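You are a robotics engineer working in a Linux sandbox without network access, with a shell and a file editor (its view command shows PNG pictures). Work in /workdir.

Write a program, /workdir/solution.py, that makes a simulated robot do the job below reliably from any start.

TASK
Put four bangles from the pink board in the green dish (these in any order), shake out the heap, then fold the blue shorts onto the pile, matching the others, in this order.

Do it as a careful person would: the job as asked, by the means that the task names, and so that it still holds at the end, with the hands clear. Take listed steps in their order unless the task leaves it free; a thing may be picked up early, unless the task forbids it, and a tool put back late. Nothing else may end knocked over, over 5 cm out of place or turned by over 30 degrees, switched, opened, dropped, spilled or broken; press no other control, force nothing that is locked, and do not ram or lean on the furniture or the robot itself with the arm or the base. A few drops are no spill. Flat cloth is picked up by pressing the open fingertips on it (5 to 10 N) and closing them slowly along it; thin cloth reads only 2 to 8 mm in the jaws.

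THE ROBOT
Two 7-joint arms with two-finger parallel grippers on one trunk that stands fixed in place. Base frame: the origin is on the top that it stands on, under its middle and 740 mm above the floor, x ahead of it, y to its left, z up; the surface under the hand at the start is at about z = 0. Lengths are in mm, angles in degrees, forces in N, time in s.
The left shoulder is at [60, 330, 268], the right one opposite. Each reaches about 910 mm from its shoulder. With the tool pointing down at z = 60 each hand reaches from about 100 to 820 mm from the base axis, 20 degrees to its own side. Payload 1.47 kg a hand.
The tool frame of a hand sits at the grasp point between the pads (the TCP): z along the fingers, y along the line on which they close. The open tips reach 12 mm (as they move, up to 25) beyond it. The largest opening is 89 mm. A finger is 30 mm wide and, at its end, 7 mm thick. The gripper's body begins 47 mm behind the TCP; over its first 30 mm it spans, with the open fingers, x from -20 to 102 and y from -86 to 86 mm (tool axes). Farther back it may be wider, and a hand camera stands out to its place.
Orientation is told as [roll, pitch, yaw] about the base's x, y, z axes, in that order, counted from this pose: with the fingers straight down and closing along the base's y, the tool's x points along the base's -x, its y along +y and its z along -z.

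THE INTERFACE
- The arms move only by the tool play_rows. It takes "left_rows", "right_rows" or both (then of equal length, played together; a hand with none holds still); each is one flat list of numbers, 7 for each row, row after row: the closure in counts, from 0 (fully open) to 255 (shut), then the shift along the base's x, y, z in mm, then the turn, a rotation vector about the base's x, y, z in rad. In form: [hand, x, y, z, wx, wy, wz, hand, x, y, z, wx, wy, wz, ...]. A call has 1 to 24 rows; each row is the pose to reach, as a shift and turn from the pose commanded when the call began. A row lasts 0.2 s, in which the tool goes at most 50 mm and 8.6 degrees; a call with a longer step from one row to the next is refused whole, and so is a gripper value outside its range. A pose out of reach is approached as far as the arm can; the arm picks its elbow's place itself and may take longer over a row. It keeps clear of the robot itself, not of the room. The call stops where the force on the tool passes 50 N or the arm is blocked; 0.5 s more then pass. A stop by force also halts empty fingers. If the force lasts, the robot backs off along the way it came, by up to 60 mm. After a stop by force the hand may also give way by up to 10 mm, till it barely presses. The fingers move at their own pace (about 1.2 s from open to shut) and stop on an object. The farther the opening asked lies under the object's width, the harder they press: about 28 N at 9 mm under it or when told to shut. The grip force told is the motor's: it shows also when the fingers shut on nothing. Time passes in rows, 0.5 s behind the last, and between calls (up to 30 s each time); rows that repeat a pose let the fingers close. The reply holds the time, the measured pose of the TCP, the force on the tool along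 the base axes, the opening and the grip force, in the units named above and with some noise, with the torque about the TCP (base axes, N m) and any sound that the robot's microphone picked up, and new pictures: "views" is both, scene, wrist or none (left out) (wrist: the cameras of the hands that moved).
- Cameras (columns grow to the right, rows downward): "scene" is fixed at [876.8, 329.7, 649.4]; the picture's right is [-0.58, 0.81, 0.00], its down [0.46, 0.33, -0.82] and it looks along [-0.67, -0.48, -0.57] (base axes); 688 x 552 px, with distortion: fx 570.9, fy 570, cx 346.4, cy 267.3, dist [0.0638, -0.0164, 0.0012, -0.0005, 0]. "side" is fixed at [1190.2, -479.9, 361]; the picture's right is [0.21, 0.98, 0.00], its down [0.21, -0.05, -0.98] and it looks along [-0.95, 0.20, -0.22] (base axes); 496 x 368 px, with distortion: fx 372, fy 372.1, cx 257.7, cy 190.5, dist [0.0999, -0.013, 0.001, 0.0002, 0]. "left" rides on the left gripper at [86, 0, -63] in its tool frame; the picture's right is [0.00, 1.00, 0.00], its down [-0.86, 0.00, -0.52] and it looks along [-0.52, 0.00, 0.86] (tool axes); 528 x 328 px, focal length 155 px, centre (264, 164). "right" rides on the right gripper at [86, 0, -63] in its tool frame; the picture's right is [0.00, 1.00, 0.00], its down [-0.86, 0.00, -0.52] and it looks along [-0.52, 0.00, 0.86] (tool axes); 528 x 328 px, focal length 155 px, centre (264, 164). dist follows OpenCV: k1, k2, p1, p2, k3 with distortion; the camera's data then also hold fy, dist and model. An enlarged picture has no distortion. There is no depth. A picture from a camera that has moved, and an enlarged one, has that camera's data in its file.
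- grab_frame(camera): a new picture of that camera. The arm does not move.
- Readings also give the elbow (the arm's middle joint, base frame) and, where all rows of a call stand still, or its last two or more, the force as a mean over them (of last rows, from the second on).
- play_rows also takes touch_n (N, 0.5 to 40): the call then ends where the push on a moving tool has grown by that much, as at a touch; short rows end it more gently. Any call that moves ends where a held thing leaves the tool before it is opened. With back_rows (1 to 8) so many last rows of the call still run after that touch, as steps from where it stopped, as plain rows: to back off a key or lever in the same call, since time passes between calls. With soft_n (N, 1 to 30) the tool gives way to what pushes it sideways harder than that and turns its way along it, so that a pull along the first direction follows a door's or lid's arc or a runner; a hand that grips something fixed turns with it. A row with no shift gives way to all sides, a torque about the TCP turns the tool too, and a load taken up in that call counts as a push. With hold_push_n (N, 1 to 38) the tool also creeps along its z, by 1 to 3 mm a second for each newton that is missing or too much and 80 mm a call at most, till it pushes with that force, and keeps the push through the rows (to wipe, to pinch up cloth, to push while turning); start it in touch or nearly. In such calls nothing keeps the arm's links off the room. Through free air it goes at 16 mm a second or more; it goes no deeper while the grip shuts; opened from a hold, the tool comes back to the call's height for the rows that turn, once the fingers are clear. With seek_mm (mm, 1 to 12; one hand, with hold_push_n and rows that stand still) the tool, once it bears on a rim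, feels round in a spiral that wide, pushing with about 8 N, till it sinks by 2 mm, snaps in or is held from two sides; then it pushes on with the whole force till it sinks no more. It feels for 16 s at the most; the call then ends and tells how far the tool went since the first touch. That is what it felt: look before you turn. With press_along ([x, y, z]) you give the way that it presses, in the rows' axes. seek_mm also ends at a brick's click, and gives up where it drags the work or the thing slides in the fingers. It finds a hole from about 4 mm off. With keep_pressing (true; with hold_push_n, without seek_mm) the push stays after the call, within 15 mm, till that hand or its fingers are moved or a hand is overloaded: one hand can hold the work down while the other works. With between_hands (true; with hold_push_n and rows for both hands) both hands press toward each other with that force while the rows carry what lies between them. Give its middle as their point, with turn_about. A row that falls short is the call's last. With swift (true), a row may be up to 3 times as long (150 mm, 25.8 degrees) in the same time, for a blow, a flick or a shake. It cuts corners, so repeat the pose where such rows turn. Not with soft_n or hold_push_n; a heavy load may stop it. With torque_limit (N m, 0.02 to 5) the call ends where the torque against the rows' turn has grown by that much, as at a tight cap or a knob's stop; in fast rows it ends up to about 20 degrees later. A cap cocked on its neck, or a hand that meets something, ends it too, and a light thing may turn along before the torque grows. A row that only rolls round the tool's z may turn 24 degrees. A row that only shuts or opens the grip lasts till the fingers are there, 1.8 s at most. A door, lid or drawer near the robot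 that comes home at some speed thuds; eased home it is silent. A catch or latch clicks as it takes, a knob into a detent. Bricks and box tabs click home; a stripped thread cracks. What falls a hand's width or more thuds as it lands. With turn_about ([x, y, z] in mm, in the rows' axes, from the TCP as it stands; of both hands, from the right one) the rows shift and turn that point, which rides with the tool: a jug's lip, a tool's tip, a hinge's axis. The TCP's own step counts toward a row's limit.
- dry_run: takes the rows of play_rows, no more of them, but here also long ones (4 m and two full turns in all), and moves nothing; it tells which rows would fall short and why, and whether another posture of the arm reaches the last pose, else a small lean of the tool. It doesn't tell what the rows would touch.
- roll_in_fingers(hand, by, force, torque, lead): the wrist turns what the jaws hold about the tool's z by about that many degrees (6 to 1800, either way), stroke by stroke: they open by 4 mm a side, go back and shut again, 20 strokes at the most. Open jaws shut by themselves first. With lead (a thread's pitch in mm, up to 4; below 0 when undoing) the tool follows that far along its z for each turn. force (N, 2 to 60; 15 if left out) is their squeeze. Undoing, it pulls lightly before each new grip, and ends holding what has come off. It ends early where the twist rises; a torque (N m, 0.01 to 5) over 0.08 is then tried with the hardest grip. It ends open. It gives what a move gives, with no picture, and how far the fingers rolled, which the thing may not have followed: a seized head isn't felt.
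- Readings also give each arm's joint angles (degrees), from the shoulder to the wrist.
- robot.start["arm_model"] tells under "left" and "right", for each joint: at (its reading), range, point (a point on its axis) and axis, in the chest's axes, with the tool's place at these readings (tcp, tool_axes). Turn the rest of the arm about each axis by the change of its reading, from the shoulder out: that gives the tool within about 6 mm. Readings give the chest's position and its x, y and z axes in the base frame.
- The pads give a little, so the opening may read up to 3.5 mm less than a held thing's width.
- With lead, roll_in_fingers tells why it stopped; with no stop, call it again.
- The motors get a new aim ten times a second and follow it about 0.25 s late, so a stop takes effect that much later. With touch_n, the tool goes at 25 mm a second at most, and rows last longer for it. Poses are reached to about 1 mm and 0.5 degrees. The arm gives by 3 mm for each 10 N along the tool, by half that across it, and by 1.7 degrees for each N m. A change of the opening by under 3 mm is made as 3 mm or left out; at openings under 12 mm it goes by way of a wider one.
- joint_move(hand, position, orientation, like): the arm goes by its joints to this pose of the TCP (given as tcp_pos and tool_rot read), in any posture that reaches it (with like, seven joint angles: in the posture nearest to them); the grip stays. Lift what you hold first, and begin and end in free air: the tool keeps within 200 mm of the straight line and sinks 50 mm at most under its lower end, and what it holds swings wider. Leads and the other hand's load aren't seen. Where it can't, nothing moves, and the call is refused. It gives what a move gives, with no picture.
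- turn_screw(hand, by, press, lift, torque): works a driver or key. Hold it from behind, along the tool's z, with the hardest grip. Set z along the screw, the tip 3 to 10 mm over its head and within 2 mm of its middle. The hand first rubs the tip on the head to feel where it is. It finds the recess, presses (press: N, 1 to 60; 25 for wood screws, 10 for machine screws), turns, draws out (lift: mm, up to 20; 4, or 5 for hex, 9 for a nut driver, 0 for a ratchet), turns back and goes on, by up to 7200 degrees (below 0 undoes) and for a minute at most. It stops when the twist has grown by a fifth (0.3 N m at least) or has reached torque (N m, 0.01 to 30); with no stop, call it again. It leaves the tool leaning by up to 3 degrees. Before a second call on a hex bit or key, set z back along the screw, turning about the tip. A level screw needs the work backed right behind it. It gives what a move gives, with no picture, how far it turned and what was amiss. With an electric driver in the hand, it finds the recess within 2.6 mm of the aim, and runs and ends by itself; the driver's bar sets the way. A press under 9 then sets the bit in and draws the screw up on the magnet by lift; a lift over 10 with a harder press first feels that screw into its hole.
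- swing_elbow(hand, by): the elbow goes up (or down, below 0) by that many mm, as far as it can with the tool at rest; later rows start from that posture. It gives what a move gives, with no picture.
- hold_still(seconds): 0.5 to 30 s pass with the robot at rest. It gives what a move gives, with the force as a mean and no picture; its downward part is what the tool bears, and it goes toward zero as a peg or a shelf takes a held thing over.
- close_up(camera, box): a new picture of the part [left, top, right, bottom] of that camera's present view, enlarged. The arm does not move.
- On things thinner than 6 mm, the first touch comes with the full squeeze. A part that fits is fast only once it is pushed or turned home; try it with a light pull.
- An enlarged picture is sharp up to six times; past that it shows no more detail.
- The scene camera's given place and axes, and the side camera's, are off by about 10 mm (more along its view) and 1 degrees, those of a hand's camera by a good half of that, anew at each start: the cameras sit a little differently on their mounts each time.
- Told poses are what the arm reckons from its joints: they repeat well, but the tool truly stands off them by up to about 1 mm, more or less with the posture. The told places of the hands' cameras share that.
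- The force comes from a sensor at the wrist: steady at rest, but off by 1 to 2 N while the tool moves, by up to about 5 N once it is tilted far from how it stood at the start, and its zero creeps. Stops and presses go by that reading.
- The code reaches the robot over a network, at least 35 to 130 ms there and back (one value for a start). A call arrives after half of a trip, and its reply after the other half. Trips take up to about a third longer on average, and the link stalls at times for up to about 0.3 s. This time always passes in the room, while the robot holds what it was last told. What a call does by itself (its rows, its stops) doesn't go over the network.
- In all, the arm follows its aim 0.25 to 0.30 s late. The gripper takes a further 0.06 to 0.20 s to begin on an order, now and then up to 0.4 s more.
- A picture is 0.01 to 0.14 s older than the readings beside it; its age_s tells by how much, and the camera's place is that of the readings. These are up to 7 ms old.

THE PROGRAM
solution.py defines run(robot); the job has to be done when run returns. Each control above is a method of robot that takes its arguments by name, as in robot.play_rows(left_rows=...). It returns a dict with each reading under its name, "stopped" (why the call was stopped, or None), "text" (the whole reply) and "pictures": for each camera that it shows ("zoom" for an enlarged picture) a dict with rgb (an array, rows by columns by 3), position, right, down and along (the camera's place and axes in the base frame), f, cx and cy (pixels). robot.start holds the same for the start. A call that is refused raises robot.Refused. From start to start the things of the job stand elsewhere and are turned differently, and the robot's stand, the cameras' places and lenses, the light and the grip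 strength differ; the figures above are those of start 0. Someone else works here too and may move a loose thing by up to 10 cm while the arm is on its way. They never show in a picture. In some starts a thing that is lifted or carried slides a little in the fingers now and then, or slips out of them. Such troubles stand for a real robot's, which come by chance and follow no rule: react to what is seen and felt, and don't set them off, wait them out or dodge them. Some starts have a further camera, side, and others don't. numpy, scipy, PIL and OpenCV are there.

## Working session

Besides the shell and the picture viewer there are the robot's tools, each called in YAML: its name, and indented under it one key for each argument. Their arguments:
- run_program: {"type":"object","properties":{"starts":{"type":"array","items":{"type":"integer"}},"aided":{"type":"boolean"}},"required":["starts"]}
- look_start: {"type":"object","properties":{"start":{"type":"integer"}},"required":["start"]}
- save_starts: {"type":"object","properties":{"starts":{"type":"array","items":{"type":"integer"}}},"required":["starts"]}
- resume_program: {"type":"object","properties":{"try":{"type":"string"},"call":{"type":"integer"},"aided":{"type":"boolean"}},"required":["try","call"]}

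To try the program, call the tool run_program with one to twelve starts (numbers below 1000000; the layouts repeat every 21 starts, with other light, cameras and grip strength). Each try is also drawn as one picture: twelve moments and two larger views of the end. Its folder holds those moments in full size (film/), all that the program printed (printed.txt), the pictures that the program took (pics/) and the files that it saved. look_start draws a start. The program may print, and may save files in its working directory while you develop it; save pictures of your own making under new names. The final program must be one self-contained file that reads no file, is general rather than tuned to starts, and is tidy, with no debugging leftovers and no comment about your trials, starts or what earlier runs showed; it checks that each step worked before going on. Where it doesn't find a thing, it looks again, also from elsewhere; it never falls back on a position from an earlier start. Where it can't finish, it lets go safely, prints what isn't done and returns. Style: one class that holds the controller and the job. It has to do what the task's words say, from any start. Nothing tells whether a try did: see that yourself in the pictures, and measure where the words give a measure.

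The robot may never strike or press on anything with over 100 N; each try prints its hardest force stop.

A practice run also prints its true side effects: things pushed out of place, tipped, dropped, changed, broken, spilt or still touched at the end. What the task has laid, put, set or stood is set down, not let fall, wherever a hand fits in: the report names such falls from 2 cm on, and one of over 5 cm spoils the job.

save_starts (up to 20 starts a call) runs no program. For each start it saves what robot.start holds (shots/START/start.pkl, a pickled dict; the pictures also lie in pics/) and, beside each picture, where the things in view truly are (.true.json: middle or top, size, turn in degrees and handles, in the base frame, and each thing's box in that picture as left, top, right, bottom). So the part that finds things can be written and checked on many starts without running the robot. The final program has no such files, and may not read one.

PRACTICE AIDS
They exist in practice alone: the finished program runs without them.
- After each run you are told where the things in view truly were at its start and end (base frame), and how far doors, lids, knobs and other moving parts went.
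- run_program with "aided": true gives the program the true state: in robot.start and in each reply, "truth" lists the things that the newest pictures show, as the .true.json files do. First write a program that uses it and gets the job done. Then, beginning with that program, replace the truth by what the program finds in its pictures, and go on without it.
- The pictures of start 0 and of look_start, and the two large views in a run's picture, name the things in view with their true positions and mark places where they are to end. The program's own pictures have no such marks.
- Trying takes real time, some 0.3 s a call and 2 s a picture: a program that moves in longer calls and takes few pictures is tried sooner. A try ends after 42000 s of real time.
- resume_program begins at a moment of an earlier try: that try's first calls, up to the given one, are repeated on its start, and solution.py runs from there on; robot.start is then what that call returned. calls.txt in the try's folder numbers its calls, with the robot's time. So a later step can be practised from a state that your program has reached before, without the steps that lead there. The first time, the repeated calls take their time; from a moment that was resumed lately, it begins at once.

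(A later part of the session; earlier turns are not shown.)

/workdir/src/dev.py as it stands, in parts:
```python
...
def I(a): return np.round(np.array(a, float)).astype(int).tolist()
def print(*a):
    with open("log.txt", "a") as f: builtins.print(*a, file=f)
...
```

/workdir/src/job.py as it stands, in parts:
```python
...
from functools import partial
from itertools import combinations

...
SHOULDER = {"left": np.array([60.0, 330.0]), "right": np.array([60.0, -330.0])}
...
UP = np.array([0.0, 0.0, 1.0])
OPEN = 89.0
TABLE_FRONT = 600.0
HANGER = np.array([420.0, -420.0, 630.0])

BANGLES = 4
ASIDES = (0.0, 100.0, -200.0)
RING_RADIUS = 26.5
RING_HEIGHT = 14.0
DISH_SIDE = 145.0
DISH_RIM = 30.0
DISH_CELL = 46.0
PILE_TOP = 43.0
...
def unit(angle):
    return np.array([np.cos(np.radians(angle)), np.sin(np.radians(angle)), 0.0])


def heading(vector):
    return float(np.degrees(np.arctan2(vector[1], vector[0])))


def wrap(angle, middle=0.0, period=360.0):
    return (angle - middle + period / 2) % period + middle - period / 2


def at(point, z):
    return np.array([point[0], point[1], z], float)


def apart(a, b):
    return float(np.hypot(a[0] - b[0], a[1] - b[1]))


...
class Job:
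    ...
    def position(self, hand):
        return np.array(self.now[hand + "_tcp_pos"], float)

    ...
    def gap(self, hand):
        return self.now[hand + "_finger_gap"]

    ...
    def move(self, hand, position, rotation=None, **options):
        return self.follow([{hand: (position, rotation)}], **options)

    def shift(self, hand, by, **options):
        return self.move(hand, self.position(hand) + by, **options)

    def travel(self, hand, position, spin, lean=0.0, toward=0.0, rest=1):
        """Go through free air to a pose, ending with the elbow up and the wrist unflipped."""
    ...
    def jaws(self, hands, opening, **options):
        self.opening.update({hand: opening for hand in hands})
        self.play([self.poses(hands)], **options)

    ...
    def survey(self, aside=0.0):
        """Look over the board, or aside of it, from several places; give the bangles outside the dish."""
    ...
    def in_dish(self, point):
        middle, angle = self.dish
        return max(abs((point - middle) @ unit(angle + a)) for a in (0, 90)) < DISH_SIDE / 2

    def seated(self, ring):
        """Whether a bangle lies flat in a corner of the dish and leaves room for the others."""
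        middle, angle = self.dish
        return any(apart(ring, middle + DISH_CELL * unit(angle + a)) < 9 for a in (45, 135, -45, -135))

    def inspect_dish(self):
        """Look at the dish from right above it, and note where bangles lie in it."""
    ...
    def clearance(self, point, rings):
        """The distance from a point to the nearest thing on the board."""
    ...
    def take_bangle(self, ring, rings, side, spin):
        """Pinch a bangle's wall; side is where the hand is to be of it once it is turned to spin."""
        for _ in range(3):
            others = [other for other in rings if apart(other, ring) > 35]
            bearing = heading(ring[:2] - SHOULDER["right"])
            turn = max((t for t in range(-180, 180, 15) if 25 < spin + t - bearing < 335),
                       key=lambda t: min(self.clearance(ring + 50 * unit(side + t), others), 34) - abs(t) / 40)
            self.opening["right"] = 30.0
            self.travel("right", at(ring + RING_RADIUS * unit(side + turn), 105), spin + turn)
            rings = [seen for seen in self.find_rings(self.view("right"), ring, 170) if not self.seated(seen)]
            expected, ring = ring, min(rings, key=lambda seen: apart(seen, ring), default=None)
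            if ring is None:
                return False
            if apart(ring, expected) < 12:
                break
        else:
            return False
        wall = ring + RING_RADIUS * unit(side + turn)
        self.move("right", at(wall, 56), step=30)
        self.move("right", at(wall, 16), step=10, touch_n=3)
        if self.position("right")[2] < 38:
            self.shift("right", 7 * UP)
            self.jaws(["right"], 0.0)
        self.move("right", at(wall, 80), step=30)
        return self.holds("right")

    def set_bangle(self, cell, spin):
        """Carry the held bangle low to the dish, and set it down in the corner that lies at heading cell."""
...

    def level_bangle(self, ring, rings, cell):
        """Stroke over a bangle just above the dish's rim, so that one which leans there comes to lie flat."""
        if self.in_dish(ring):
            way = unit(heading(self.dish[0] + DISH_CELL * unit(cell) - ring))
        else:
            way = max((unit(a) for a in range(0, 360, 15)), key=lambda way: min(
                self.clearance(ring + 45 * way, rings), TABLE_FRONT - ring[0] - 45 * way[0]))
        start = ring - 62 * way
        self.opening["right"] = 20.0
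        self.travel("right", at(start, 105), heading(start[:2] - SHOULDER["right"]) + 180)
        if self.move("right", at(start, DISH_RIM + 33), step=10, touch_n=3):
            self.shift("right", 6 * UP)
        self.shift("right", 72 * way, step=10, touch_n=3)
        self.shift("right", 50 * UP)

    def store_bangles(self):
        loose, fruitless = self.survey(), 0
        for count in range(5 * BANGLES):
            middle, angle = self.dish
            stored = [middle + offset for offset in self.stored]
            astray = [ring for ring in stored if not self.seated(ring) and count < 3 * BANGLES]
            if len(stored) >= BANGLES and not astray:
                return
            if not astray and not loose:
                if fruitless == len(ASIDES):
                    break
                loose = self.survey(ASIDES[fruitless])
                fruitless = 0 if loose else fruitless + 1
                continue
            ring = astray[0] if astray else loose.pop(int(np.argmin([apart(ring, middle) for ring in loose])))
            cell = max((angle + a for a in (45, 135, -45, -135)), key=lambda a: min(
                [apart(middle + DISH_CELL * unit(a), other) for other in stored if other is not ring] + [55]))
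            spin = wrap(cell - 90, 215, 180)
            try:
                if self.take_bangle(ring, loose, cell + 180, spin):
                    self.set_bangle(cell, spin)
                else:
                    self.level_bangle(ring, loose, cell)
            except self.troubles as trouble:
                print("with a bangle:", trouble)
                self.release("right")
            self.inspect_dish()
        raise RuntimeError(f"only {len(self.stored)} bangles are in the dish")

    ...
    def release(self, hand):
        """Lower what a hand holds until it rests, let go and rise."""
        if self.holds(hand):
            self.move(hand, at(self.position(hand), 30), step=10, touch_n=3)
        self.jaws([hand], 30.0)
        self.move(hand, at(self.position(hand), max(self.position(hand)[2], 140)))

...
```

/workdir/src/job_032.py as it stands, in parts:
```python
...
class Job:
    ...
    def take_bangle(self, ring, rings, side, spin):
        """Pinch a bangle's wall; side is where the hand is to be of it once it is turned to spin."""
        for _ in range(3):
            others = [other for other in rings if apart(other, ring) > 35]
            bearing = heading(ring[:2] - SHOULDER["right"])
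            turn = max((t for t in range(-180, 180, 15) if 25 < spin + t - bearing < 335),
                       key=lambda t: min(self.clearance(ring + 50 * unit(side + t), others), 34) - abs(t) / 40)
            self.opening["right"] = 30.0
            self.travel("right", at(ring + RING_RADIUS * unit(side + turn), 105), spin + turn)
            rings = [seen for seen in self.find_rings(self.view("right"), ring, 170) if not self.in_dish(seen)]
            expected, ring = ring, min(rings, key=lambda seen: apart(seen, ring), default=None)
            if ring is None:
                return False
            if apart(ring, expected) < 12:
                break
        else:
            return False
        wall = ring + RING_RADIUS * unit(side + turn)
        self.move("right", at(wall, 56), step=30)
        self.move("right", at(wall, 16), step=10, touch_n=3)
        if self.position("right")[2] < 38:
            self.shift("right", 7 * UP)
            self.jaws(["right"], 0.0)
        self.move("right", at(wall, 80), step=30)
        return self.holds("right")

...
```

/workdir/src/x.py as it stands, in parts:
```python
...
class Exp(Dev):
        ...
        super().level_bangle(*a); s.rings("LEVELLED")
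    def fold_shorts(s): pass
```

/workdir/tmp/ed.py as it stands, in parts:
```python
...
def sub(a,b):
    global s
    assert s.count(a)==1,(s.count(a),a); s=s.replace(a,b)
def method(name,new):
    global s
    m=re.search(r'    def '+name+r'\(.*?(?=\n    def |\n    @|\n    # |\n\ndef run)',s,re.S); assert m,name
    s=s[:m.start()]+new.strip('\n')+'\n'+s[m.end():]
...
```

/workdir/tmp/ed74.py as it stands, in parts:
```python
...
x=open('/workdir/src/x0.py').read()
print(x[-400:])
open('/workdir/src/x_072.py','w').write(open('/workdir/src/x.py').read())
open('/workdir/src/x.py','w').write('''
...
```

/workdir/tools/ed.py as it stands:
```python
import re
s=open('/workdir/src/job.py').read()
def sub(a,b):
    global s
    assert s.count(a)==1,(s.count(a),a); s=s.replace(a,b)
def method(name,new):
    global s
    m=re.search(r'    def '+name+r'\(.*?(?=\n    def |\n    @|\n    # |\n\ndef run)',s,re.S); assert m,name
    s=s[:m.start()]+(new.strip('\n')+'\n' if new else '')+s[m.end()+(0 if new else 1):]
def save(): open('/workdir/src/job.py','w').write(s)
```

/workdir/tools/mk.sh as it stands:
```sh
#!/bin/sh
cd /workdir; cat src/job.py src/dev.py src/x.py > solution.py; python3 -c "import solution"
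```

```bash
cd /workdir; cat > tmp/e76.py <<'E'
import sys; sys.path.insert(0,'tools')
import ed
from ed import sub, method, save
sub("from itertools import combinations", "from itertools import combinations, permutations")
sub("OPEN = 89.0\n", "OPEN = 89.0\nFINGERTIP = 25.0\n")
sub("DISH_RIM = 30.0\n", "DISH_FLOOR = 10.0\nDISH_RIM = 30.0\n")
method("seated", '''
    def astray(self):
        """Pairs of a bangle in the dish and the corner that it has yet to reach, the farthest first."""
        middle, angle = self.dish
        rings = [middle + offset for offset in self.stored]
        cells = [middle + DISH_CELL * unit(angle + a) for a in (45, 135, -45, -135)]
        pairs = min((list(zip(rings, order)) for order in permutations(cells)),
                    key=lambda pairs: sum(apart(*pair) ** 2 for pair in pairs))
        return sorted((pair for pair in pairs if apart(*pair) > 9), key=lambda pair: -apart(*pair))
''')
sub("if not self.seated(seen)]", "if not self.in_dish(seen)]")
sub('''            self.jaws(["right"], 0.0)
        self.move("right", at(wall, 80), step=30)
''','''            self.jaws(["right"], 0.0)
            if self.gap("right") > THICKEST_WALL:
                self.jaws(["right"], 30.0)
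        self.move("right", at(wall, 80), step=30)
''')
sub("RING_HEIGHT = 14.0\n", "RING_HEIGHT = 14.0\nTHICKEST_WALL = 10.5\n")
method("level_bangle", '''
    def stroke(self, start, way, length, height):
        """Lower the joined fingertips to a height, or to just above what they meet, and draw them along."""
        self.opening["right"] = 4.0
        self.travel("right", at(start, 105), heading(start[:2] - SHOULDER["right"]) + 180)
        if self.move("right", at(start, height + FINGERTIP), step=10, touch_n=3):
            self.shift("right", 6 * UP)
        self.shift("right", length * way, step=10, touch_n=3)
        self.shift("right", -6 * way, rest=1)
        self.shift("right", 65 * UP)

    def level_bangle(self, ring, rings):
        """Stroke over a bangle toward free room, so that one which leans on something comes to lie flat."""
        way = max((unit(a) for a in range(0, 360, 15)), key=lambda way: min(
            self.clearance(ring + 45 * way, rings), TABLE_FRONT - ring[0] - 45 * way[0]))
        self.stroke(ring - 62 * way, way, 72, DISH_RIM + 8)

    def settle_bangles(self):
        """Draw each bangle in the dish to a corner by its hole, so that all lie flat and leave room."""
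        for count in range(2 * BANGLES):
            astray = self.astray()
            if not astray:
                return
            ring, cell = astray[count // 2 % len(astray)]
            self.stroke(ring, unit(heading(cell - ring)), apart(ring, cell) + 11, DISH_FLOOR + 5)
            self.inspect_dish()

    def store_bangle(self, ring, rings):
        """Bring a bangle to the dish's freest corner; tell whether that went smoothly."""
        middle, angle = self.dish
        cell = max((angle + a for a in (45, 135, -45, -135)),
                   key=lambda a: min([apart(DISH_CELL * unit(a), other) for other in self.stored] + [55]))
        spin = wrap(cell - 90, 215, 180)
        try:
            if self.take_bangle(ring, rings, cell + 180, spin):
                self.set_bangle(cell, spin)
                return True
            self.level_bangle(ring, rings)
        except self.troubles as trouble:
            print("with a bangle:", trouble)
            self.release("right")
        return False
''')
method("store_bangles", '''
    def store_bangles(self):
        """Store the bangles, those nearest to the dish first; after any mishap look over the board anew."""
        loose, fruitless = [], 0
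        for _ in range(6 * BANGLES):
            if not loose:
                if fruitless == len(ASIDES):
                    break
                loose = self.survey(ASIDES[fruitless])
                fruitless = 0 if loose else fruitless + 1
            else:
                ring = loose.pop(int(np.argmin([apart(ring, self.dish[0]) for ring in loose])))
                if not self.store_bangle(ring, loose):
                    loose = []
                self.inspect_dish()
            self.settle_bangles()
            if len(self.stored) >= BANGLES:
                return
        raise RuntimeError(f"only {len(self.stored)} bangles are in the dish")
''')
save()
E
python3 tmp/e76.py; python3 - <<'E'
import re
s=open('/workdir/src/x.py').read()
s=s.replace('''    def fold_shorts(s): pass''','''    def stroke(s, start, way, length, height):
        super().stroke(start, way, length, height); print("STROKE", I(start[:2] - s.dish[0][:2]), I(length * way[:2]), "z", I(s.position("right")[2] - 90))
        if height < 30: s.rings("DRAGGED")
    def fold_shorts(s): pass''')
open('/workdir/src/x.py','w').write(s)
E
sh tools/mk.sh; diff src/job_074.py src/job.py | head -150; awk 'length>120' src/job.py
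```

```text
6c6
< from itertools import combinations
---
> from itertools import combinations, permutations
19a20
> FINGERTIP = 25.0
26a28
> THICKEST_WALL = 10.5
27a30
> DISH_FLOOR = 10.0
672,673c675,676
<     def seated(self, ring):
<         """Whether a bangle lies flat in a corner of the dish and leaves room for the others."""
---
>     def astray(self):
>         """Pairs of a bangle in the dish and the corner that it has yet to reach, the farthest first."""
675c678,682
<         return any(apart(ring, middle + DISH_CELL * unit(angle + a)) < 9 for a in (45, 135, -45, -135))
---
>         rings = [middle + offset for offset in self.stored]
>         cells = [middle + DISH_CELL * unit(angle + a) for a in (45, 135, -45, -135)]
>         pairs = min((list(zip(rings, order)) for order in permutations(cells)),
>                     key=lambda pairs: sum(apart(*pair) ** 2 for pair in pairs))
>         return sorted((pair for pair in pairs if apart(*pair) > 9), key=lambda pair: -apart(*pair))
712c719
<             rings = [seen for seen in self.find_rings(self.view("right"), ring, 170) if not self.seated(seen)]
---
>             rings = [seen for seen in self.find_rings(self.view("right"), ring, 170) if not self.in_dish(seen)]
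725a733,734
>             if self.gap("right") > THICKEST_WALL:
>                 self.jaws(["right"], 30.0)
754,762c763,765
<     def level_bangle(self, ring, rings, cell):
<         """Stroke over a bangle just above the dish's rim, so that one which leans there comes to lie flat."""
<         if self.in_dish(ring):
<             way = unit(heading(self.dish[0] + DISH_CELL * unit(cell) - ring))
<         else:
<             way = max((unit(a) for a in range(0, 360, 15)), key=lambda way: min(
<                 self.clearance(ring + 45 * way, rings), TABLE_FRONT - ring[0] - 45 * way[0]))
<         start = ring - 62 * way
<         self.opening["right"] = 20.0
---
>     def stroke(self, start, way, length, height):
>         """Lower the joined fingertips to a height, or to just above what they meet, and draw them along."""
>         self.opening["right"] = 4.0
764c767
<         if self.move("right", at(start, DISH_RIM + 33), step=10, touch_n=3):
---
>         if self.move("right", at(start, height + FINGERTIP), step=10, touch_n=3):
766,767c769,803
<         self.shift("right", 72 * way, step=10, touch_n=3)
<         self.shift("right", 50 * UP)
---
>         self.shift("right", length * way, step=10, touch_n=3)
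>         self.shift("right", -6 * way, rest=1)
>         self.shift("right", 65 * UP)
> 
>     def level_bangle(self, ring, rings):
>         """Stroke over a bangle toward free room, so that one which leans on something comes to lie flat."""
>         way = max((unit(a) for a in range(0, 360, 15)), key=lambda way: min(
>             self.clearance(ring + 45 * way, rings), TABLE_FRONT - ring[0] - 45 * way[0]))
>         self.stroke(ring - 62 * way, way, 72, DISH_RIM + 8)
> 
>     def settle_bangles(self):
>         """Draw each bangle in the dish to a corner by its hole, so that all lie flat and leave room."""
>         for count in range(2 * BANGLES):
>             astray = self.astray()
>             if not astray:
>                 return
>             ring, cell = astray[count // 2 % len(astray)]
>             self.stroke(ring, unit(heading(cell - ring)), apart(ring, cell) + 11, DISH_FLOOR + 5)
>             self.inspect_dish()
> 
>     def store_bangle(self, ring, rings):
>         """Bring a bangle to the dish's freest corner; tell whether that went smoothly."""
>         middle, angle = self.dish
>         cell = max((angle + a for a in (45, 135, -45, -135)),
>                    key=lambda a: min([apart(DISH_CELL * unit(a), other) for other in self.stored] + [55]))
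>         spin = wrap(cell - 90, 215, 180)
>         try:
>             if self.take_bangle(ring, rings, cell + 180, spin):
>                 self.set_bangle(cell, spin)
>                 return True
>             self.level_bangle(ring, rings)
>         except self.troubles as trouble:
>             print("with a bangle:", trouble)
>             self.release("right")
>         return False
770,777c806,809
<         loose, fruitless = self.survey(), 0
<         for count in range(5 * BANGLES):
<             middle, angle = self.dish
<             stored = [middle + offset for offset in self.stored]
<             astray = [ring for ring in stored if not self.seated(ring) and count < 3 * BANGLES]
<             if len(stored) >= BANGLES and not astray:
<                 return
<             if not astray and not loose:
---
>         """Store the bangles, those nearest to the dish first; after any mishap look over the board anew."""
>         loose, fruitless = [], 0
>         for _ in range(6 * BANGLES):
>             if not loose:
782,795c814,821
<                 continue
<             ring = astray[0] if astray else loose.pop(int(np.argmin([apart(ring, middle) for ring in loose])))
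<             cell = max((angle + a for a in (45, 135, -45, -135)), key=lambda a: min(
<                 [apart(middle + DISH_CELL * unit(a), other) for other in stored if other is not ring] + [55]))
<             spin = wrap(cell - 90, 215, 180)
<             try:
<                 if self.take_bangle(ring, loose, cell + 180, spin):
<                     self.set_bangle(cell, spin)
<                 else:
<                     self.level_bangle(ring, loose, cell)
<             except self.troubles as trouble:
<                 print("with a bangle:", trouble)
<                 self.release("right")
<             self.inspect_dish()
---
>             else:
>                 ring = loose.pop(int(np.argmin([apart(ring, self.dish[0]) for ring in loose])))
>                 if not self.store_bangle(ring, loose):
>                     loose = []
>                 self.inspect_dish()
>             self.settle_bangles()
>             if len(self.stored) >= BANGLES:
>                 return
```

```bash
cd /workdir; python3 - <<'E'
import sys; sys.path.insert(0,'tools')
from ed import sub, method, save
sub('''        if self.move("right", at(start, height + FINGERTIP), step=10, touch_n=3):
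            self.shift("right", 6 * UP)
        self.shift("right", length * way, step=10, touch_n=3)
        self.shift("right", -6 * way, rest=1)
        self.shift("right", 65 * UP)
''','''        try:
            if self.move("right", at(start, height + FINGERTIP), step=10, touch_n=3):
                self.shift("right", 6 * UP)
            self.shift("right", length * way, step=10, touch_n=3)
            self.shift("right", -6 * way, rest=1)
        except self.troubles as trouble:
            print("with a bangle:", trouble)
        self.shift("right", 65 * UP)
''')
save()
E
sh tools/mk.sh; cp src/job.py src/job_076.py
```

```text
(no output)
```

run_program:
  starts: [0,1,2,3,4,5,6,7,8,9,10,11]
  aided: true

```text
start 0: the program ran to its end; ended at 157 s after 133 calls; force stops 0; side effects: none; picture: runs/076_start0/film.png
truly, at the start (base frame, mm): bangle middle [531.0, -172.0, 14.0], turned 71.0 degrees; keep dish top [488.0, 99.0, 10.0], turned 86.0 degrees; bangle middle [431.0, -35.0, 15.0], turned -94.0 degrees; bangle middle [530.0, -62.0, 15.0], turned 27.0 degrees; bangle middle [430.0, -318.0, 9.0], turned 39.0 degrees; blue denim shorts middle [187.0, -687.0, 33.0], its own corners (two of the hem, then the upper outer ends) [[115.0, -749.0, 1.0], [232.0, -732.0, 1.0], [238.0, -666.0, 3.0], [64.0, -624.0, 6.0]], the middle of its top edge [225.0, -589.0, 1.0], 24% lying open; folded cream shorts middle [245.0, 32.0, 34.0], turned 88.0 degrees; pink board middle [330.0, 19.0, 3.0], turned 86.0 degrees; folded black shorts middle [253.0, 29.0, 15.0], turned 85.0 degrees; green dish middle [488.0, 99.0, 19.0], turned 86.0 degrees
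truly, at the end (base frame, mm): bangle middle [521.0, 130.0, 19.0], turned 159.0 degrees; keep dish top [488.0, 100.0, 10.0], turned 86.0 degrees; bangle middle [458.0, 134.0, 19.0], turned 30.0 degrees; bangle middle [516.0, 68.0, 19.0], turned 72.0 degrees; bangle middle [454.0, 72.0, 19.0], turned 39.0 degrees; blue denim shorts middle [187.0, -687.0, 33.0], its own corners (two of the hem, then the upper outer ends) [[115.0, -749.0, 1.0], [232.0, -732.0, 1.0], [238.0, -666.0, 3.0], [64.0, -624.0, 6.0]], the middle of its top edge [225.0, -589.0, 1.0], 24% lying open; green dish middle [488.0, 100.0, 19.0], turned 86.0 degrees; pink board middle [330.0, 19.0, 3.0], turned 86.0 degrees; folded cream shorts middle [245.0, 32.0, 34.0], turned 88.0 degrees; folded black shorts middle [253.0, 29.0, 15.0], turned 85.0 degrees; yellow small plug middle [341.0, 345.0, 6.0], turned 90.0 degrees; yellow lead middle [459.0, 375.0, 2.0]; yellow wide plug middle [340.0, 405.0, 6.0], turned 90.0 degrees; white small plug middle [339.0, 459.0, 6.0], turned 90.0 degrees; white wide plug middle [340.0, 519.0, 6.0], turned 90.0 degrees; white lead middle [460.0, 489.0, 2.0]
truly, parts that move: pink mailer front wall turns from 90 (shut) to 0 (open) degrees: 0 at the start, 0 to 0 on the way, 0 at the end; pink mailer left front ear turns from 90 (shut) to 0 (open) degrees: -0 at the start, -0 to -0 on the way, -0 at the end; pink mailer right front ear turns from 90 (shut) to 0 (open) degrees: -0 at the start, -0 to -0 on the way, -0 at the end; pink mailer left inner wall turns from 90 (shut) to 0 (open) degrees: 0 at the start, 0 to 0 on the way, 0 at the end; pink mailer left wall top turns from 90 (shut) to 0 (open) degrees: 0 at the start, 0 to 0 on the way, 0 at the end

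start 1: the program ran to its end; ended at 175 s after 138 calls; force stops 0; side effects: none; picture: runs/076_start1/film.png
truly, at the start (base frame, mm): bangle middle [553.0, -103.0, 13.0], turned 87.0 degrees; keep dish top [471.0, 159.0, 10.0], turned 89.0 degrees; bangle middle [424.0, -61.0, 15.0], turned -91.0 degrees; bangle middle [507.0, 18.0, 15.0], turned -91.0 degrees; bangle middle [421.0, 22.0, 15.0], turned -91.0 degrees; blue denim shorts middle [241.0, -706.0, 33.0], its own corners (two of the hem, then the upper outer ends) [[173.0, -774.0, 1.0], [288.0, -748.0, 1.0], [290.0, -682.0, 3.0], [114.0, -652.0, 6.0]], the middle of its top edge [272.0, -606.0, 1.0], 24% lying open; folded cream shorts middle [232.0, 80.0, 34.0], turned 90.0 degrees; folded black shorts middle [242.0, 81.0, 15.0], turned 88.0 degrees; pink board middle [318.0, 71.0, 3.0], turned 89.0 degrees; green dish middle [471.0, 159.0, 19.0], turned 89.0 degrees
truly, at the end (base frame, mm): bangle middle [503.0, 189.0, 19.0], turned -122.0 degrees; keep dish top [471.0, 159.0, 10.0], turned 89.0 degrees; bangle middle [441.0, 190.0, 19.0], turned -103.0 degrees; bangle middle [503.0, 126.0, 19.0], turned -48.0 degrees; bangle middle [440.0, 127.0, 19.0], turned 81.0 degrees; blue denim shorts middle [241.0, -706.0, 33.0], its own corners (two of the hem, then the upper outer ends) [[173.0, -774.0, 1.0], [288.0, -748.0, 1.0], [290.0, -682.0, 3.0], [114.0, -652.0, 6.0]], the middle of its top edge [272.0, -606.0, 1.0], 24% lying open; green dish middle [471.0, 159.0, 19.0], turned 89.0 degrees; pink board middle [318.0, 71.0, 3.0], turned 89.0 degrees; folded cream shorts middle [232.0, 80.0, 34.0], turned 90.0 degrees; folded black shorts middle [242.0, 81.0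, 15.0], turned 88.0 degrees; yellow small plug middle [341.0, 395.0, 6.0], turned 90.0 degrees; yellow lead middle [459.0, 425.0, 2.0]; yellow wide plug middle [340.0, 455.0, 6.0], turned 90.0 degrees; white small plug middle [339.0, 509.0, 6.0], turned 90.0 degrees; white wide plug middle [340.0, 569.0, 6.0], turned 90.0 degrees
truly, parts that move: pink mailer front wall turns from 90 (shut) to 0 (open) degrees: 0 at the start, 0 to 0 on the way, 0 at the end; pink mailer right front ear turns from 90 (shut) to 0 (open) degrees: -0 at the start, -0 to -0 on the way, -0 at the end; pink mailer left front ear turns from 90 (shut) to 0 (open) degrees: -0 at the start, -0 to -0 on the way, -0 at the end; pink mailer left outer wall turns from 90 (shut) to 0 (open) degrees: 0 at the start, 0 to 0 on the way, 0 at the end

start 2: the program ran to its end; ended at 142 s after 121 calls; force stops 0; side effects: none; picture: runs/076_start2/film.png
truly, at the start (base frame, mm): bangle middle [571.0, -136.0, 15.0], turned -28.0 degrees; keep dish top [486.0, -1.0, 10.0], turned 91.0 degrees; bangle middle [531.0, -223.0, 15.0], turned -89.0 degrees; bangle middle [472.0, -364.0, 9.0], turned -30.0 degrees; bangle middle [439.0, -139.0, 15.0], turned -89.0 degrees; blue denim shorts middle [248.0, -807.0, 33.0], its own corners (two of the hem, then the upper outer ends) [[186.0, -879.0, 1.0], [300.0, -845.0, 1.0], [296.0, -778.0, 3.0], [117.0, -763.0, 6.0]], the middle of its top edge [272.0, -704.0, 1.0], 24% lying open; green dish middle [486.0, -1.0, 19.0], turned 91.0 degrees; pink board middle [335.0, -92.0, 3.0], turned 91.0 degrees; folded cream shorts middle [249.0, -86.0, 34.0], turned 92.0 degrees; folded black shorts middle [259.0, -83.0, 15.0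], turned 89.0 degrees
truly, at the end (base frame, mm): bangle middle [451.0, -30.0, 19.0], turned -117.0 degrees; keep dish top [486.0, -1.0, 10.0], turned 91.0 degrees; bangle middle [517.0, 31.0, 19.0], turned -4.0 degrees; bangle middle [454.0, 30.0, 19.0], turned -87.0 degrees; bangle middle [517.0, -32.0, 19.0], turned -28.0 degrees; blue denim shorts middle [248.0, -807.0, 33.0], its own corners (two of the hem, then the upper outer ends) [[186.0, -879.0, 1.0], [300.0, -845.0, 1.0], [296.0, -778.0, 3.0], [117.0, -763.0, 6.0]], the middle of its top edge [272.0, -704.0, 1.0], 24% lying open; green dish middle [486.0, -1.0, 19.0], turned 91.0 degrees; pink board middle [335.0, -93.0, 3.0], turned 91.0 degrees; folded cream shorts middle [249.0, -86.0, 34.0], turned 92.0 degrees; folded black shorts middle [259.0, -83.0, 15.0], turned 89.0 degrees; yellow wide plug middle [340.0, 355.0, 6.0], turned 90.0 degrees; yellow small plug middle [341.0, 295.0, 6.0], turned 90.0 degrees; white small plug middle [339.0, 409.0, 6.0], turned 90.0 degrees; yellow lead middle [459.0, 325.0, 2.0]; white wide plug middle [340.0, 469.0, 6.0], turned 90.0 degrees; white lead middle [460.0, 439.0, 2.0]
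truly, parts that move: pink mailer left front ear turns from 90 (shut) to 0 (open) degrees: -0 at the start, -0 to -0 on the way, -0 at the end; pink mailer front wall turns from 90 (shut) to 0 (open) degrees: 0 at the start, 0 to 0 on the way, 0 at the end; pink mailer right front ear turns from 90 (shut) to 0 (open) degrees: -0 at the start, -0 to -0 on the way, -0 at the end

start 3: the program ran to its end; ended at 156 s after 135 calls; force stops 0; side effects: none; picture: runs/076_start3/film.png
truly, at the start (base frame, mm): bangle middle [527.0, -122.0, 15.0], turned 119.0 degrees; keep dish top [482.0, 121.0, 10.0], turned 87.0 degrees; bangle middle [543.0, -23.0, 15.0], turned 15.0 degrees; bangle middle [427.0, -14.0, 15.0], turned -93.0 degrees; bangle middle [426.0, -96.0, 15.0], turned -93.0 degrees; blue denim shorts middle [143.0, -727.0, 33.0], its own corners (two of the hem, then the upper outer ends) [[99.0, -812.0, 2.0], [201.0, -752.0, 1.0], [182.0, -689.0, 3.0], [5.0, -715.0, 6.0]], the middle of its top edge [142.0, -622.0, 1.0], 24% lying open; green dish middle [482.0, 121.0, 19.0], turned 87.0 degrees; pink board middle [326.0, 40.0, 3.0], turned 87.0 degrees; folded cream shorts middle [241.0, 52.0, 34.0], turned 88.0 degrees; folded black shorts middle [249.0, 50.0, 15.0], turned 85.0 degrees
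truly, at the end (base frame, mm): bangle middle [516.0, 151.0, 19.0], turned 163.0 degrees; keep dish top [482.0, 121.0, 10.0], turned 87.0 degrees; bangle middle [454.0, 154.0, 19.0], turned 23.0 degrees; bangle middle [512.0, 89.0, 19.0], turned -52.0 degrees; bangle middle [450.0, 92.0, 19.0], turned 117.0 degrees; blue denim shorts middle [143.0, -727.0, 33.0], its own corners (two of the hem, then the upper outer ends) [[99.0, -812.0, 2.0], [201.0, -752.0, 1.0], [182.0, -689.0, 3.0], [5.0, -715.0, 6.0]], the middle of its top edge [142.0, -622.0, 1.0], 24% lying open; green dish middle [482.0, 121.0, 19.0], turned 87.0 degrees; pink board middle [326.0, 40.0, 3.0], turned 87.0 degrees; folded cream shorts middle [241.0, 52.0, 34.0], turned 88.0 degrees; folded black shorts middle [249.0, 50.0, 15.0], turned 85.0 degrees; yellow small plug middle [341.0, 395.0, 6.0], turned 90.0 degrees; yellow lead middle [459.0, 425.0, 2.0]; yellow wide plug middle [340.0, 455.0, 6.0], turned 90.0 degrees; white small plug middle [339.0, 509.0, 6.0], turned 90.0 degrees; white wide plug middle [340.0, 569.0, 6.0], turned 90.0 degrees

start 4: the program ran to its end; ended at 131 s after 112 calls; force stops 0; side effects: none; picture: runs/076_start4/film.png
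truly, at the start (base frame, mm): bangle middle [429.0, -249.0, 9.0], turned 140.0 degrees; keep dish top [464.0, 177.0, 10.0], turned 94.0 degrees; bangle middle [521.0, -43.0, 15.0], turned -86.0 degrees; bangle middle [425.0, 36.0, 15.0], turned -86.0 degrees; bangle middle [547.0, 45.0, 15.0], turned -112.0 degrees; blue denim shorts middle [115.0, -661.0, 33.0], its own corners (two of the hem, then the upper outer ends) [[43.0, -723.0, 1.0], [160.0, -706.0, 1.0], [166.0, -640.0, 3.0], [-8.0, -598.0, 6.0]], the middle of its top edge [153.0, -563.0, 1.0], 24% lying open; folded cream shorts middle [232.0, 79.0, 34.0], turned 95.0 degrees; folded black shorts middle [241.0, 85.0, 15.0], turned 92.0 degrees; pink board middle [318.0, 77.0, 3.0], turned 94.0 degrees; green dish middle [464.0, 177.0, 19.0], turned 94.0 degrees
truly, at the end (base frame, mm): bangle middle [495.0, 211.0, 19.0], turned -132.0 degrees; keep dish top [464.0, 177.0, 10.0], turned 94.0 degrees; bangle middle [432.0, 207.0, 19.0], turned -111.0 degrees; bangle middle [499.0, 149.0, 19.0], turned -86.0 degrees; bangle middle [437.0, 146.0, 19.0], turned 144.0 degrees; blue denim shorts middle [115.0, -661.0, 33.0], its own corners (two of the hem, then the upper outer ends) [[43.0, -723.0, 1.0], [160.0, -706.0, 1.0], [166.0, -640.0, 3.0], [-8.0, -598.0, 6.0]], the middle of its top edge [153.0, -563.0, 1.0], 24% lying open; green dish middle [464.0, 177.0, 19.0], turned 94.0 degrees; pink board middle [318.0, 77.0, 3.0], turned 94.0 degrees; folded cream shorts middle [232.0, 79.0, 34.0], turned 95.0 degrees; folded black shorts middle [241.0, 85.0, 15.0], turned 92.0 degrees; yellow small plug middle [341.0, 395.0, 6.0], turned 90.0 degrees; yellow lead middle [459.0, 425.0, 2.0]; yellow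 wide plug middle [340.0, 455.0, 6.0], turned 90.0 degrees; white small plug middle [339.0, 509.0, 6.0], turned 90.0 degrees; white wide plug middle [340.0, 569.0, 6.0], turned 90.0 degrees; white lead middle [460.0, 539.0, 2.0]
truly, parts that move: pink mailer front wall turns from 90 (shut) to 0 (open) degrees: 0 at the start, 0 to 0 on the way, 0 at the end; pink mailer right front ear turns from 90 (shut) to 0 (open) degrees: -0 at the start, -0 to -0 on the way, -0 at the end; pink mailer left front ear turns from 90 (shut) to 0 (open) degrees: -0 at the start, -0 to -0 on the way, -0 at the end; pink mailer right outer wall turns from 90 (shut) to 0 (open) degrees: 0 at the start, 0 to 0 on the way, 0 at the end; pink mailer left inner wall turns from 90 (shut) to 0 (open) degrees: 0 at the start, 0 to 0 on the way, 0 at the end; pink mailer left wall top turns from 90 (shut) to 0 (open) degrees: 0 at the start, 0 to 0 on the way, 0 at the end; pink mailer left outer wall turns from 90 (shut) to 0 (open) degrees: 0 at the start, 0 to 0 on the way, 0 at the end

start 5: the program ran to its end; ended at 195 s after 173 calls; force stops 0; side effects: none; picture: runs/076_start5/film.png
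truly, at the start (base frame, mm): bangle middle [516.0, 38.0, 15.0], turned -89.0 degrees; keep dish top [477.0, 178.0, 10.0], turned 91.0 degrees; bangle middle [522.0, -45.0, 15.0], turned -89.0 degrees; bangle middle [401.0, -269.0, 9.0], turned 169.0 degrees; bangle middle [430.0, 39.0, 15.0], turned -89.0 degrees; blue denim shorts middle [173.0, -789.0, 27.0], its own corners (two of the hem, then the upper outer ends) [[86.0, -826.0, -1.0], [205.0, -830.0, -14.0], [229.0, -781.0, 3.0], [72.0, -692.0, 6.0]], the middle of its top edge [237.0, -703.0, 1.0], 23% lying open; folded cream shorts middle [240.0, 92.0, 34.0], turned 92.0 degrees; pink board middle [326.0, 86.0, 3.0], turned 91.0 degrees; folded black shorts middle [249.0, 95.0, 15.0], turned 89.0 degrees; green dish middle [477.0, 178.0, 19.0], turned 91.0 degrees
truly, at the end (base frame, mm): bangle middle [508.0, 210.0, 19.0], turned -88.0 degrees; keep dish top [477.0, 177.0, 10.0], turned 91.0 degrees; bangle middle [444.0, 208.0, 19.0], turned -84.0 degrees; bangle middle [509.0, 149.0, 19.0], turned -91.0 degrees; bangle middle [446.0, 146.0, 19.0], turned 171.0 degrees; blue denim shorts middle [173.0, -789.0, 27.0], its own corners (two of the hem, then the upper outer ends) [[86.0, -826.0, -1.0], [205.0, -830.0, -14.0], [229.0, -781.0, 3.0], [72.0, -692.0, 6.0]], the middle of its top edge [237.0, -703.0, 1.0], 23% lying open; green dish middle [477.0, 177.0, 19.0], turned 91.0 degrees; pink board middle [326.0, 86.0, 3.0], turned 91.0 degrees; folded cream shorts middle [240.0, 92.0, 34.0], turned 92.0 degrees; folded black shorts middle [249.0, 95.0, 15.0], turned 89.0 degrees; yellow small plug middle [341.0, 395.0, 6.0], turned 90.0 degrees; yellow lead middle [459.0, 425.0, 2.0]; yellow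 wide plug middle [340.0, 455.0, 6.0], turned 90.0 degrees; white small plug middle [339.0, 509.0, 6.0], turned 90.0 degrees; white lead middle [460.0, 539.0, 2.0]
truly, parts that move: pink mailer front wall turns from 90 (shut) to 0 (open) degrees: 0 at the start, 0 to 0 on the way, 0 at the end; pink mailer right front ear turns from 90 (shut) to 0 (open) degrees: -0 at the start, -0 to -0 on the way, -0 at the end; pink mailer left front ear turns from 90 (shut) to 0 (open) degrees: -0 at the start, -0 to -0 on the way, -0 at the end; pink mailer right outer wall turns from 90 (shut) to 0 (open) degrees: 0 at the start, 0 to 0 on the way, 0 at the end; pink mailer left inner wall turns from 90 (shut) to 0 (open) degrees: 0 at the start, 0 to 0 on the way, 0 at the end; pink mailer left wall top turns from 90 (shut) to 0 (open) degrees: 0 at the start, 0 to 0 on the way, 0 at the end

start 6: the program ran to its end; ended at 132 s after 113 calls; force stops 0; side effects: none; picture: runs/076_start6/film.png
truly, at the start (base frame, mm): bangle middle [564.0, 55.0, 15.0], turned 175.0 degrees; keep dish top [479.0, 171.0, 10.0], turned 93.0 degrees; bangle middle [533.0, -49.0, 15.0], turned -87.0 degrees; bangle middle [414.0, -273.0, 9.0], turned -2.0 degrees; bangle middle [438.0, 31.0, 15.0], turned -87.0 degrees; blue denim shorts middle [98.0, -720.0, 33.0], its own corners (two of the hem, then the upper outer ends) [[54.0, -805.0, 1.0], [156.0, -746.0, 1.0], [138.0, -682.0, 3.0], [-40.0, -708.0, 6.0]], the middle of its top edge [97.0, -615.0, 1.0], 24% lying open; pink board middle [331.0, 74.0, 3.0], turned 93.0 degrees; green dish middle [479.0, 171.0, 19.0], turned 93.0 degrees; folded cream shorts middle [245.0, 77.0, 34.0], turned 94.0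 degrees; folded black shorts middle [254.0, 83.0, 15.0], turned 91.0 degrees
truly, at the end (base frame, mm): bangle middle [509.0, 205.0, 19.0], turned 176.0 degrees; keep dish top [479.0, 171.0, 10.0], turned 93.0 degrees; bangle middle [447.0, 202.0, 19.0], turned -81.0 degrees; bangle middle [447.0, 134.0, 19.0], turned -75.0 degrees; bangle middle [510.0, 141.0, 19.0], turned -2.0 degrees; blue denim shorts middle [98.0, -720.0, 33.0], its own corners (two of the hem, then the upper outer ends) [[54.0, -805.0, 1.0], [156.0, -746.0, 1.0], [138.0, -682.0, 3.0], [-40.0, -708.0, 6.0]], the middle of its top edge [97.0, -615.0, 1.0], 24% lying open; green dish middle [479.0, 171.0, 19.0], turned 93.0 degrees; pink board middle [331.0, 74.0, 3.0], turned 93.0 degrees; folded cream shorts middle [245.0, 77.0, 34.0], turned 94.0 degrees; folded black shorts middle [254.0, 83.0, 15.0], turned 91.0 degrees; yellow small plug middle [341.0, 395.0, 6.0], turned 90.0 degrees; yellow lead middle [459.0, 425.0, 2.0]; yellow wide plug middle [340.0, 455.0, 6.0], turned 90.0 degrees
truly, parts that move: pink mailer front wall turns from 90 (shut) to 0 (open) degrees: 0 at the start, 0 to 0 on the way, 0 at the end; pink mailer right front ear turns from 90 (shut) to 0 (open) degrees: -0 at the start, -0 to -0 on the way, -0 at the end; pink mailer left front ear turns from 90 (shut) to 0 (open) degrees: -0 at the start, -0 to -0 on the way, -0 at the end; pink mailer right outer wall turns from 90 (shut) to 0 (open) degrees: 0 at the start, 0 to 0 on the way, 0 at the end; pink mailer left inner wall turns from 90 (shut) to 0 (open) degrees: 0 at the start, 0 to 0 on the way, 0 at the end; pink mailer left wall top turns from 90 (shut) to 0 (open) degrees: 0 at the start, 0 to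 0 on the way, 0 at the end

start 7: the program ran to its end; ended at 208 s after 166 calls; force stops 0; side effects: none; picture: runs/076_start7/film.png
truly, at the start (base frame, mm): bangle middle [428.0, -74.0, 15.0], turned -92.0 degrees; keep dish top [480.0, 144.0, 10.0], turned 88.0 degrees; bangle middle [536.0, -79.0, 15.0], turned 91.0 degrees; bangle middle [427.0, 8.0, 15.0], turned -92.0 degrees; bangle middle [526.0, 16.0, 15.0], turned -70.0 degrees; blue denim shorts middle [166.0, -776.0, 30.0], its own corners (two of the hem, then the upper outer ends) [[79.0, -813.0, 2.0], [196.0, -830.0, -5.0], [221.0, -770.0, 3.0], [67.0, -679.0, 6.0]], the middle of its top edge [232.0, -693.0, 1.0], 24% lying open; green dish middle [480.0, 144.0, 19.0], turned 88.0 degrees; pink board middle [325.0, 60.0, 3.0], turned 88.0 degrees; folded cream shorts middle [240.0, 70.0, 34.0], turned 89.0 degrees; folded black shorts middle [249.0, 70.0, 15.0], turned 87.0 degrees
truly, at the end (base frame, mm): bangle middle [451.0, 175.0, 19.0], turned -139.0 degrees; keep dish top [480.0, 144.0, 10.0], turned 88.0 degrees; bangle middle [514.0, 173.0, 19.0], turned 106.0 degrees; bangle middle [512.0, 110.0, 19.0], turned -49.0 degrees; bangle middle [450.0, 112.0, 19.0], turned 99.0 degrees; blue denim shorts middle [166.0, -776.0, 30.0], its own corners (two of the hem, then the upper outer ends) [[79.0, -813.0, 2.0], [196.0, -830.0, -5.0], [221.0, -770.0, 3.0], [67.0, -679.0, 6.0]], the middle of its top edge [232.0, -693.0, 1.0], 24% lying open; green dish middle [480.0, 144.0, 19.0], turned 88.0 degrees; pink board middle [325.0, 60.0, 3.0], turned 88.0 degrees; folded cream shorts middle [240.0, 70.0, 34.0], turned 89.0 degrees; folded black shorts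 middle [249.0, 70.0, 15.0], turned 87.0 degrees; yellow small plug middle [341.0, 395.0, 6.0], turned 90.0 degrees; yellow lead middle [459.0, 425.0, 2.0]; yellow wide plug middle [340.0, 455.0, 6.0], turned 90.0 degrees; white small plug middle [339.0, 509.0, 6.0], turned 90.0 degrees; white wide plug middle [340.0, 569.0, 6.0], turned 90.0 degrees
truly, parts that move: pink mailer front wall turns from 90 (shut) to 0 (open) degrees: 0 at the start, 0 to 0 on the way, 0 at the end; pink mailer left front ear turns from 90 (shut) to 0 (open) degrees: -0 at the start, -0 to -0 on the way, -0 at the end; pink mailer right front ear turns from 90 (shut) to 0 (open) degrees: -0 at the start, -0 to -0 on the way, -0 at the end

start 8: the program ran to its end; ended at 112 s after 92 calls; force stops 0; side effects: none; picture: runs/076_start8/film.png
truly, at the start (base frame, mm): bangle middle [426.0, -56.0, 15.0], turned -84.0 degrees; keep dish top [459.0, 86.0, 10.0], turned 96.0 degrees; bangle middle [517.0, -38.0, 15.0], turned -74.0 degrees; bangle middle [544.0, -143.0, 15.0], turned 36.0 degrees; bangle middle [395.0, -342.0, 9.0], turned -135.0 degrees; blue denim shorts middle [107.0, -794.0, 33.0], its own corners (two of the hem, then the upper outer ends) [[29.0, -850.0, 1.0], [147.0, -843.0, 1.0], [159.0, -777.0, 3.0], [-11.0, -721.0, 6.0]], the middle of its top edge [153.0, -700.0, 1.0], 24% lying open; folded cream shorts middle [232.0, -22.0, 34.0], turned 98.0 degrees; folded black shorts middle [240.0, -19.0, 15.0], turned 95.0 degrees; pink board middle [318.0, -20.0, 3.0], turned 96.0 degrees; green dish middle [459.0, 86.0, 19.0], turned 96.0 degrees
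truly, at the end (base frame, mm): bangle middle [487.0, 122.0, 19.0], turned -89.0 degrees; keep dish top [459.0, 86.0, 10.0], turned 96.0 degrees; bangle middle [424.0, 114.0, 19.0], turned -84.0 degrees; bangle middle [494.0, 59.0, 19.0], turned 37.0 degrees; bangle middle [436.0, 56.0, 19.0], turned -146.0 degrees; blue denim shorts middle [107.0, -794.0, 33.0], its own corners (two of the hem, then the upper outer ends) [[29.0, -850.0, 1.0], [147.0, -843.0, 1.0], [159.0, -777.0, 3.0], [-11.0, -721.0, 6.0]], the middle of its top edge [153.0, -700.0, 1.0], 24% lying open; green dish middle [459.0, 86.0, 19.0], turned 96.0 degrees; pink board middle [318.0, -20.0, 3.0], turned 96.0 degrees; folded cream shorts middle [232.0, -22.0, 34.0], turned 98.0 degrees; folded black shorts middle [240.0, -19.0, 15.0], turned 95.0 degrees; yellow small plug middle [341.0, 295.0, 6.0], turned 90.0 degrees; yellow lead middle [459.0, 325.0, 2.0]; yellow wide plug middle [340.0, 355.0, 6.0], turned 90.0 degrees; white small plug middle [339.0, 409.0, 6.0], turned 90.0 degrees; white wide plug middle [340.0, 469.0, 6.0], turned 90.0 degrees; white lead middle [460.0, 439.0, 2.0]

start 9: the program ran to its end; ended at 195 s after 163 calls; force stops 0; side effects: none; picture: runs/076_start9/film.png
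truly, at the start (base frame, mm): bangle middle [518.0, -243.0, 9.0], turned 116.0 degrees; keep dish top [462.0, 159.0, 10.0], turned 94.0 degrees; bangle middle [425.0, 18.0, 15.0], turned -86.0 degrees; bangle middle [550.0, -99.0, 13.0], turned -110.0 degrees; bangle middle [511.0, 22.0, 15.0], turned -86.0 degrees; blue denim shorts middle [197.0, -739.0, 33.0], its own corners (two of the hem, then the upper outer ends) [[130.0, -808.0, 2.0], [245.0, -780.0, 1.0], [246.0, -714.0, 3.0], [69.0, -688.0, 6.0]], the middle of its top edge [226.0, -639.0, 1.0], 24% lying open; folded cream shorts middle [232.0, 58.0, 34.0], turned 96.0 degrees; folded black shorts middle [240.0, 63.0, 15.0], turned 93.0 degrees; pink board middle [318.0, 58.0, 3.0], turned 94.0 degrees; green dish middle [462.0, 159.0, 19.0], turned 94.0 degrees
truly, at the end (base frame, mm): bangle middle [492.0, 195.0, 19.0], turned -84.0 degrees; keep dish top [462.0, 159.0, 10.0], turned 94.0 degrees; bangle middle [429.0, 189.0, 19.0], turned -85.0 degrees; bangle middle [499.0, 136.0, 19.0], turned -106.0 degrees; bangle middle [468.0, 135.0, 31.0], turned 116.0 degrees; blue denim shorts middle [197.0, -739.0, 33.0], its own corners (two of the hem, then the upper outer ends) [[130.0, -808.0, 2.0], [245.0, -780.0, 1.0], [246.0, -714.0, 3.0], [69.0, -688.0, 6.0]], the middle of its top edge [226.0, -639.0, 1.0], 24% lying open; green dish middle [462.0, 159.0, 19.0], turned 94.0 degrees; pink board middle [318.0, 58.0, 3.0], turned 94.0 degrees; folded cream shorts middle [232.0, 58.0, 34.0], turned 96.0 degrees; folded black shorts middle [240.0, 63.0, 15.0], turned 93.0 degrees; yellow small plug middle [341.0, 395.0, 6.0], turned 90.0 degrees; yellow lead middle [459.0, 425.0, 2.0]; yellow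 wide plug middle [340.0, 455.0, 6.0], turned 90.0 degrees; white small plug middle [339.0, 509.0, 6.0], turned 90.0 degrees; white wide plug middle [340.0, 569.0, 6.0], turned 90.0 degrees
truly, parts that move: pink mailer front wall turns from 90 (shut) to 0 (open) degrees: 0 at the start, 0 to 0 on the way, 0 at the end; pink mailer right front ear turns from 90 (shut) to 0 (open) degrees: -0 at the start, -0 to -0 on the way, -0 at the end; pink mailer left front ear turns from 90 (shut) to 0 (open) degrees: -0 at the start, -0 to -0 on the way, -0 at the end; pink mailer right outer wall turns from 90 (shut) to 0 (open) degrees: 0 at the start, 0 to 0 on the way, 0 at the end

start 10: the program ran to its end; ended at 182 s after 163 calls; force stops 0; side effects: none; picture: runs/076_start10/film.png
truly, at the start (base frame, mm): bangle middle [412.0, -311.0, 9.0], turned -72.0 degrees; keep dish top [497.0, 123.0, 10.0], turned 89.0 degrees; bangle middle [447.0, -14.0, 15.0], turned -91.0 degrees; bangle middle [537.0, -101.0, 15.0], turned -91.0 degrees; bangle middle [546.0, -4.0, 15.0], turned 18.0 degrees; blue denim shorts middle [196.0, -817.0, 30.0], its own corners (two of the hem, then the upper outer ends) [[136.0, -885.0, -12.0], [248.0, -853.0, 1.0], [243.0, -786.0, 3.0], [64.0, -775.0, 6.0]], the middle of its top edge [218.0, -713.0, 1.0], 24% lying open; folded cream shorts middle [258.0, 44.0, 34.0], turned 90.0 degrees; folded black shorts middle [268.0, 45.0, 15.0], turned 88.0 degrees; pink board middle [344.0, 35.0, 3.0], turned 89.0 degrees; green dish middle [497.0, 123.0, 19.0], turned 89.0 degrees
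truly, at the end (base frame, mm): bangle middle [531.0, 154.0, 19.0], turned 17.0 degrees; keep dish top [497.0, 123.0, 10.0], turned 89.0 degrees; bangle middle [467.0, 154.0, 19.0], turned -89.0 degrees; bangle middle [530.0, 93.0, 19.0], turned -89.0 degrees; bangle middle [470.0, 82.0, 29.0], turned -61.0 degrees; blue denim shorts middle [196.0, -817.0, 30.0], its own corners (two of the hem, then the upper outer ends) [[136.0, -885.0, -12.0], [248.0, -853.0, 1.0], [243.0, -786.0, 3.0], [64.0, -775.0, 6.0]], the middle of its top edge [218.0, -713.0, 1.0], 24% lying open; green dish middle [497.0, 123.0, 19.0], turned 89.0 degrees; pink board middle [344.0, 35.0, 3.0], turned 89.0 degrees; folded cream shorts middle [258.0, 44.0, 34.0], turned 90.0 degrees; folded black shorts middle [268.0, 45.0, 15.0], turned 88.0 degrees; yellow small plug middle [341.0, 345.0, 6.0], turned 90.0 degrees; yellow lead middle [459.0, 375.0, 2.0]; yellow wide plug middle [340.0, 405.0, 6.0], turned 90.0 degrees; white small plug middle [339.0, 459.0, 6.0], turned 90.0 degrees; white wide plug middle [340.0, 519.0, 6.0], turned 90.0 degrees; white lead middle [460.0, 489.0, 2.0]

start 11: the program ran to its end; ended at 340 s after 260 calls; force stops 0; side effects: none; picture: runs/076_start11/film.png
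truly, at the start (base frame, mm): bangle middle [462.0, -340.0, 9.0], turned 117.0 degrees; keep dish top [461.0, 50.0, 10.0], turned 93.0 degrees; bangle middle [547.0, -88.0, 15.0], turned -128.0 degrees; bangle middle [421.0, -91.0, 15.0], turned -87.0 degrees; bangle middle [550.0, -183.0, 15.0], turned -141.0 degrees; blue denim shorts middle [230.0, -821.0, 33.0], its own corners (two of the hem, then the upper outer ends) [[180.0, -903.0, 1.0], [286.0, -851.0, 1.0], [272.0, -786.0, 3.0], [93.0, -800.0, 6.0]], the middle of its top edge [236.0, -717.0, 1.0], 24% lying open; folded cream shorts middle [229.0, -47.0, 34.0], turned 95.0 degrees; pink board middle [315.0, -49.0, 3.0], turned 93.0 degrees; green dish middle [461.0, 50.0, 19.0], turned 93.0 degrees; folded black shorts middle [237.0, -41.0, 15.0], turned 92.0 degrees
truly, at the end (base frame, mm): bangle middle [492.0, 86.0, 19.0], turned -133.0 degrees; keep dish top [461.0, 50.0, 10.0], turned 93.0 degrees; bangle middle [430.0, 82.0, 19.0], turned -130.0 degrees; bangle middle [496.0, 24.0, 19.0], turned -138.0 degrees; bangle middle [433.0, 19.0, 19.0], turned 114.0 degrees; blue denim shorts middle [230.0, -821.0, 33.0], its own corners (two of the hem, then the upper outer ends) [[180.0, -903.0, 1.0], [286.0, -851.0, 1.0], [272.0, -786.0, 3.0], [93.0, -800.0, 6.0]], the middle of its top edge [236.0, -717.0, 1.0], 24% lying open; green dish middle [461.0, 50.0, 19.0], turned 93.0 degrees; pink board middle [315.0, -49.0, 3.0], turned 93.0 degrees; folded cream shorts middle [229.0, -47.0, 34.0], turned 95.0 degrees; folded black shorts middle [237.0, -41.0, 15.0], turned 92.0 degrees; yellow small plug middle [341.0, 295.0, 6.0], turned 90.0 degrees; yellow lead middle [459.0, 325.0, 2.0];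 yellow wide plug middle [340.0, 355.0, 6.0], turned 90.0 degrees; white small plug middle [339.0, 409.0, 6.0], turned 90.0 degrees; white wide plug middle [340.0, 469.0, 6.0], turned 90.0 degrees; white lead middle [460.0, 439.0, 2.0]
truly, parts that move: pink mailer front wall turns from 90 (shut) to 0 (open) degrees: 0 at the start, 0 to 0 on the way, 0 at the end; pink mailer left front ear turns from 90 (shut) to 0 (open) degrees: -0 at the start, -0 to -0 on the way, -0 at the end; pink mailer right front ear turns from 90 (shut) to 0 (open) degrees: -0 at the start, -0 to -0 on the way, -0 at the end
```

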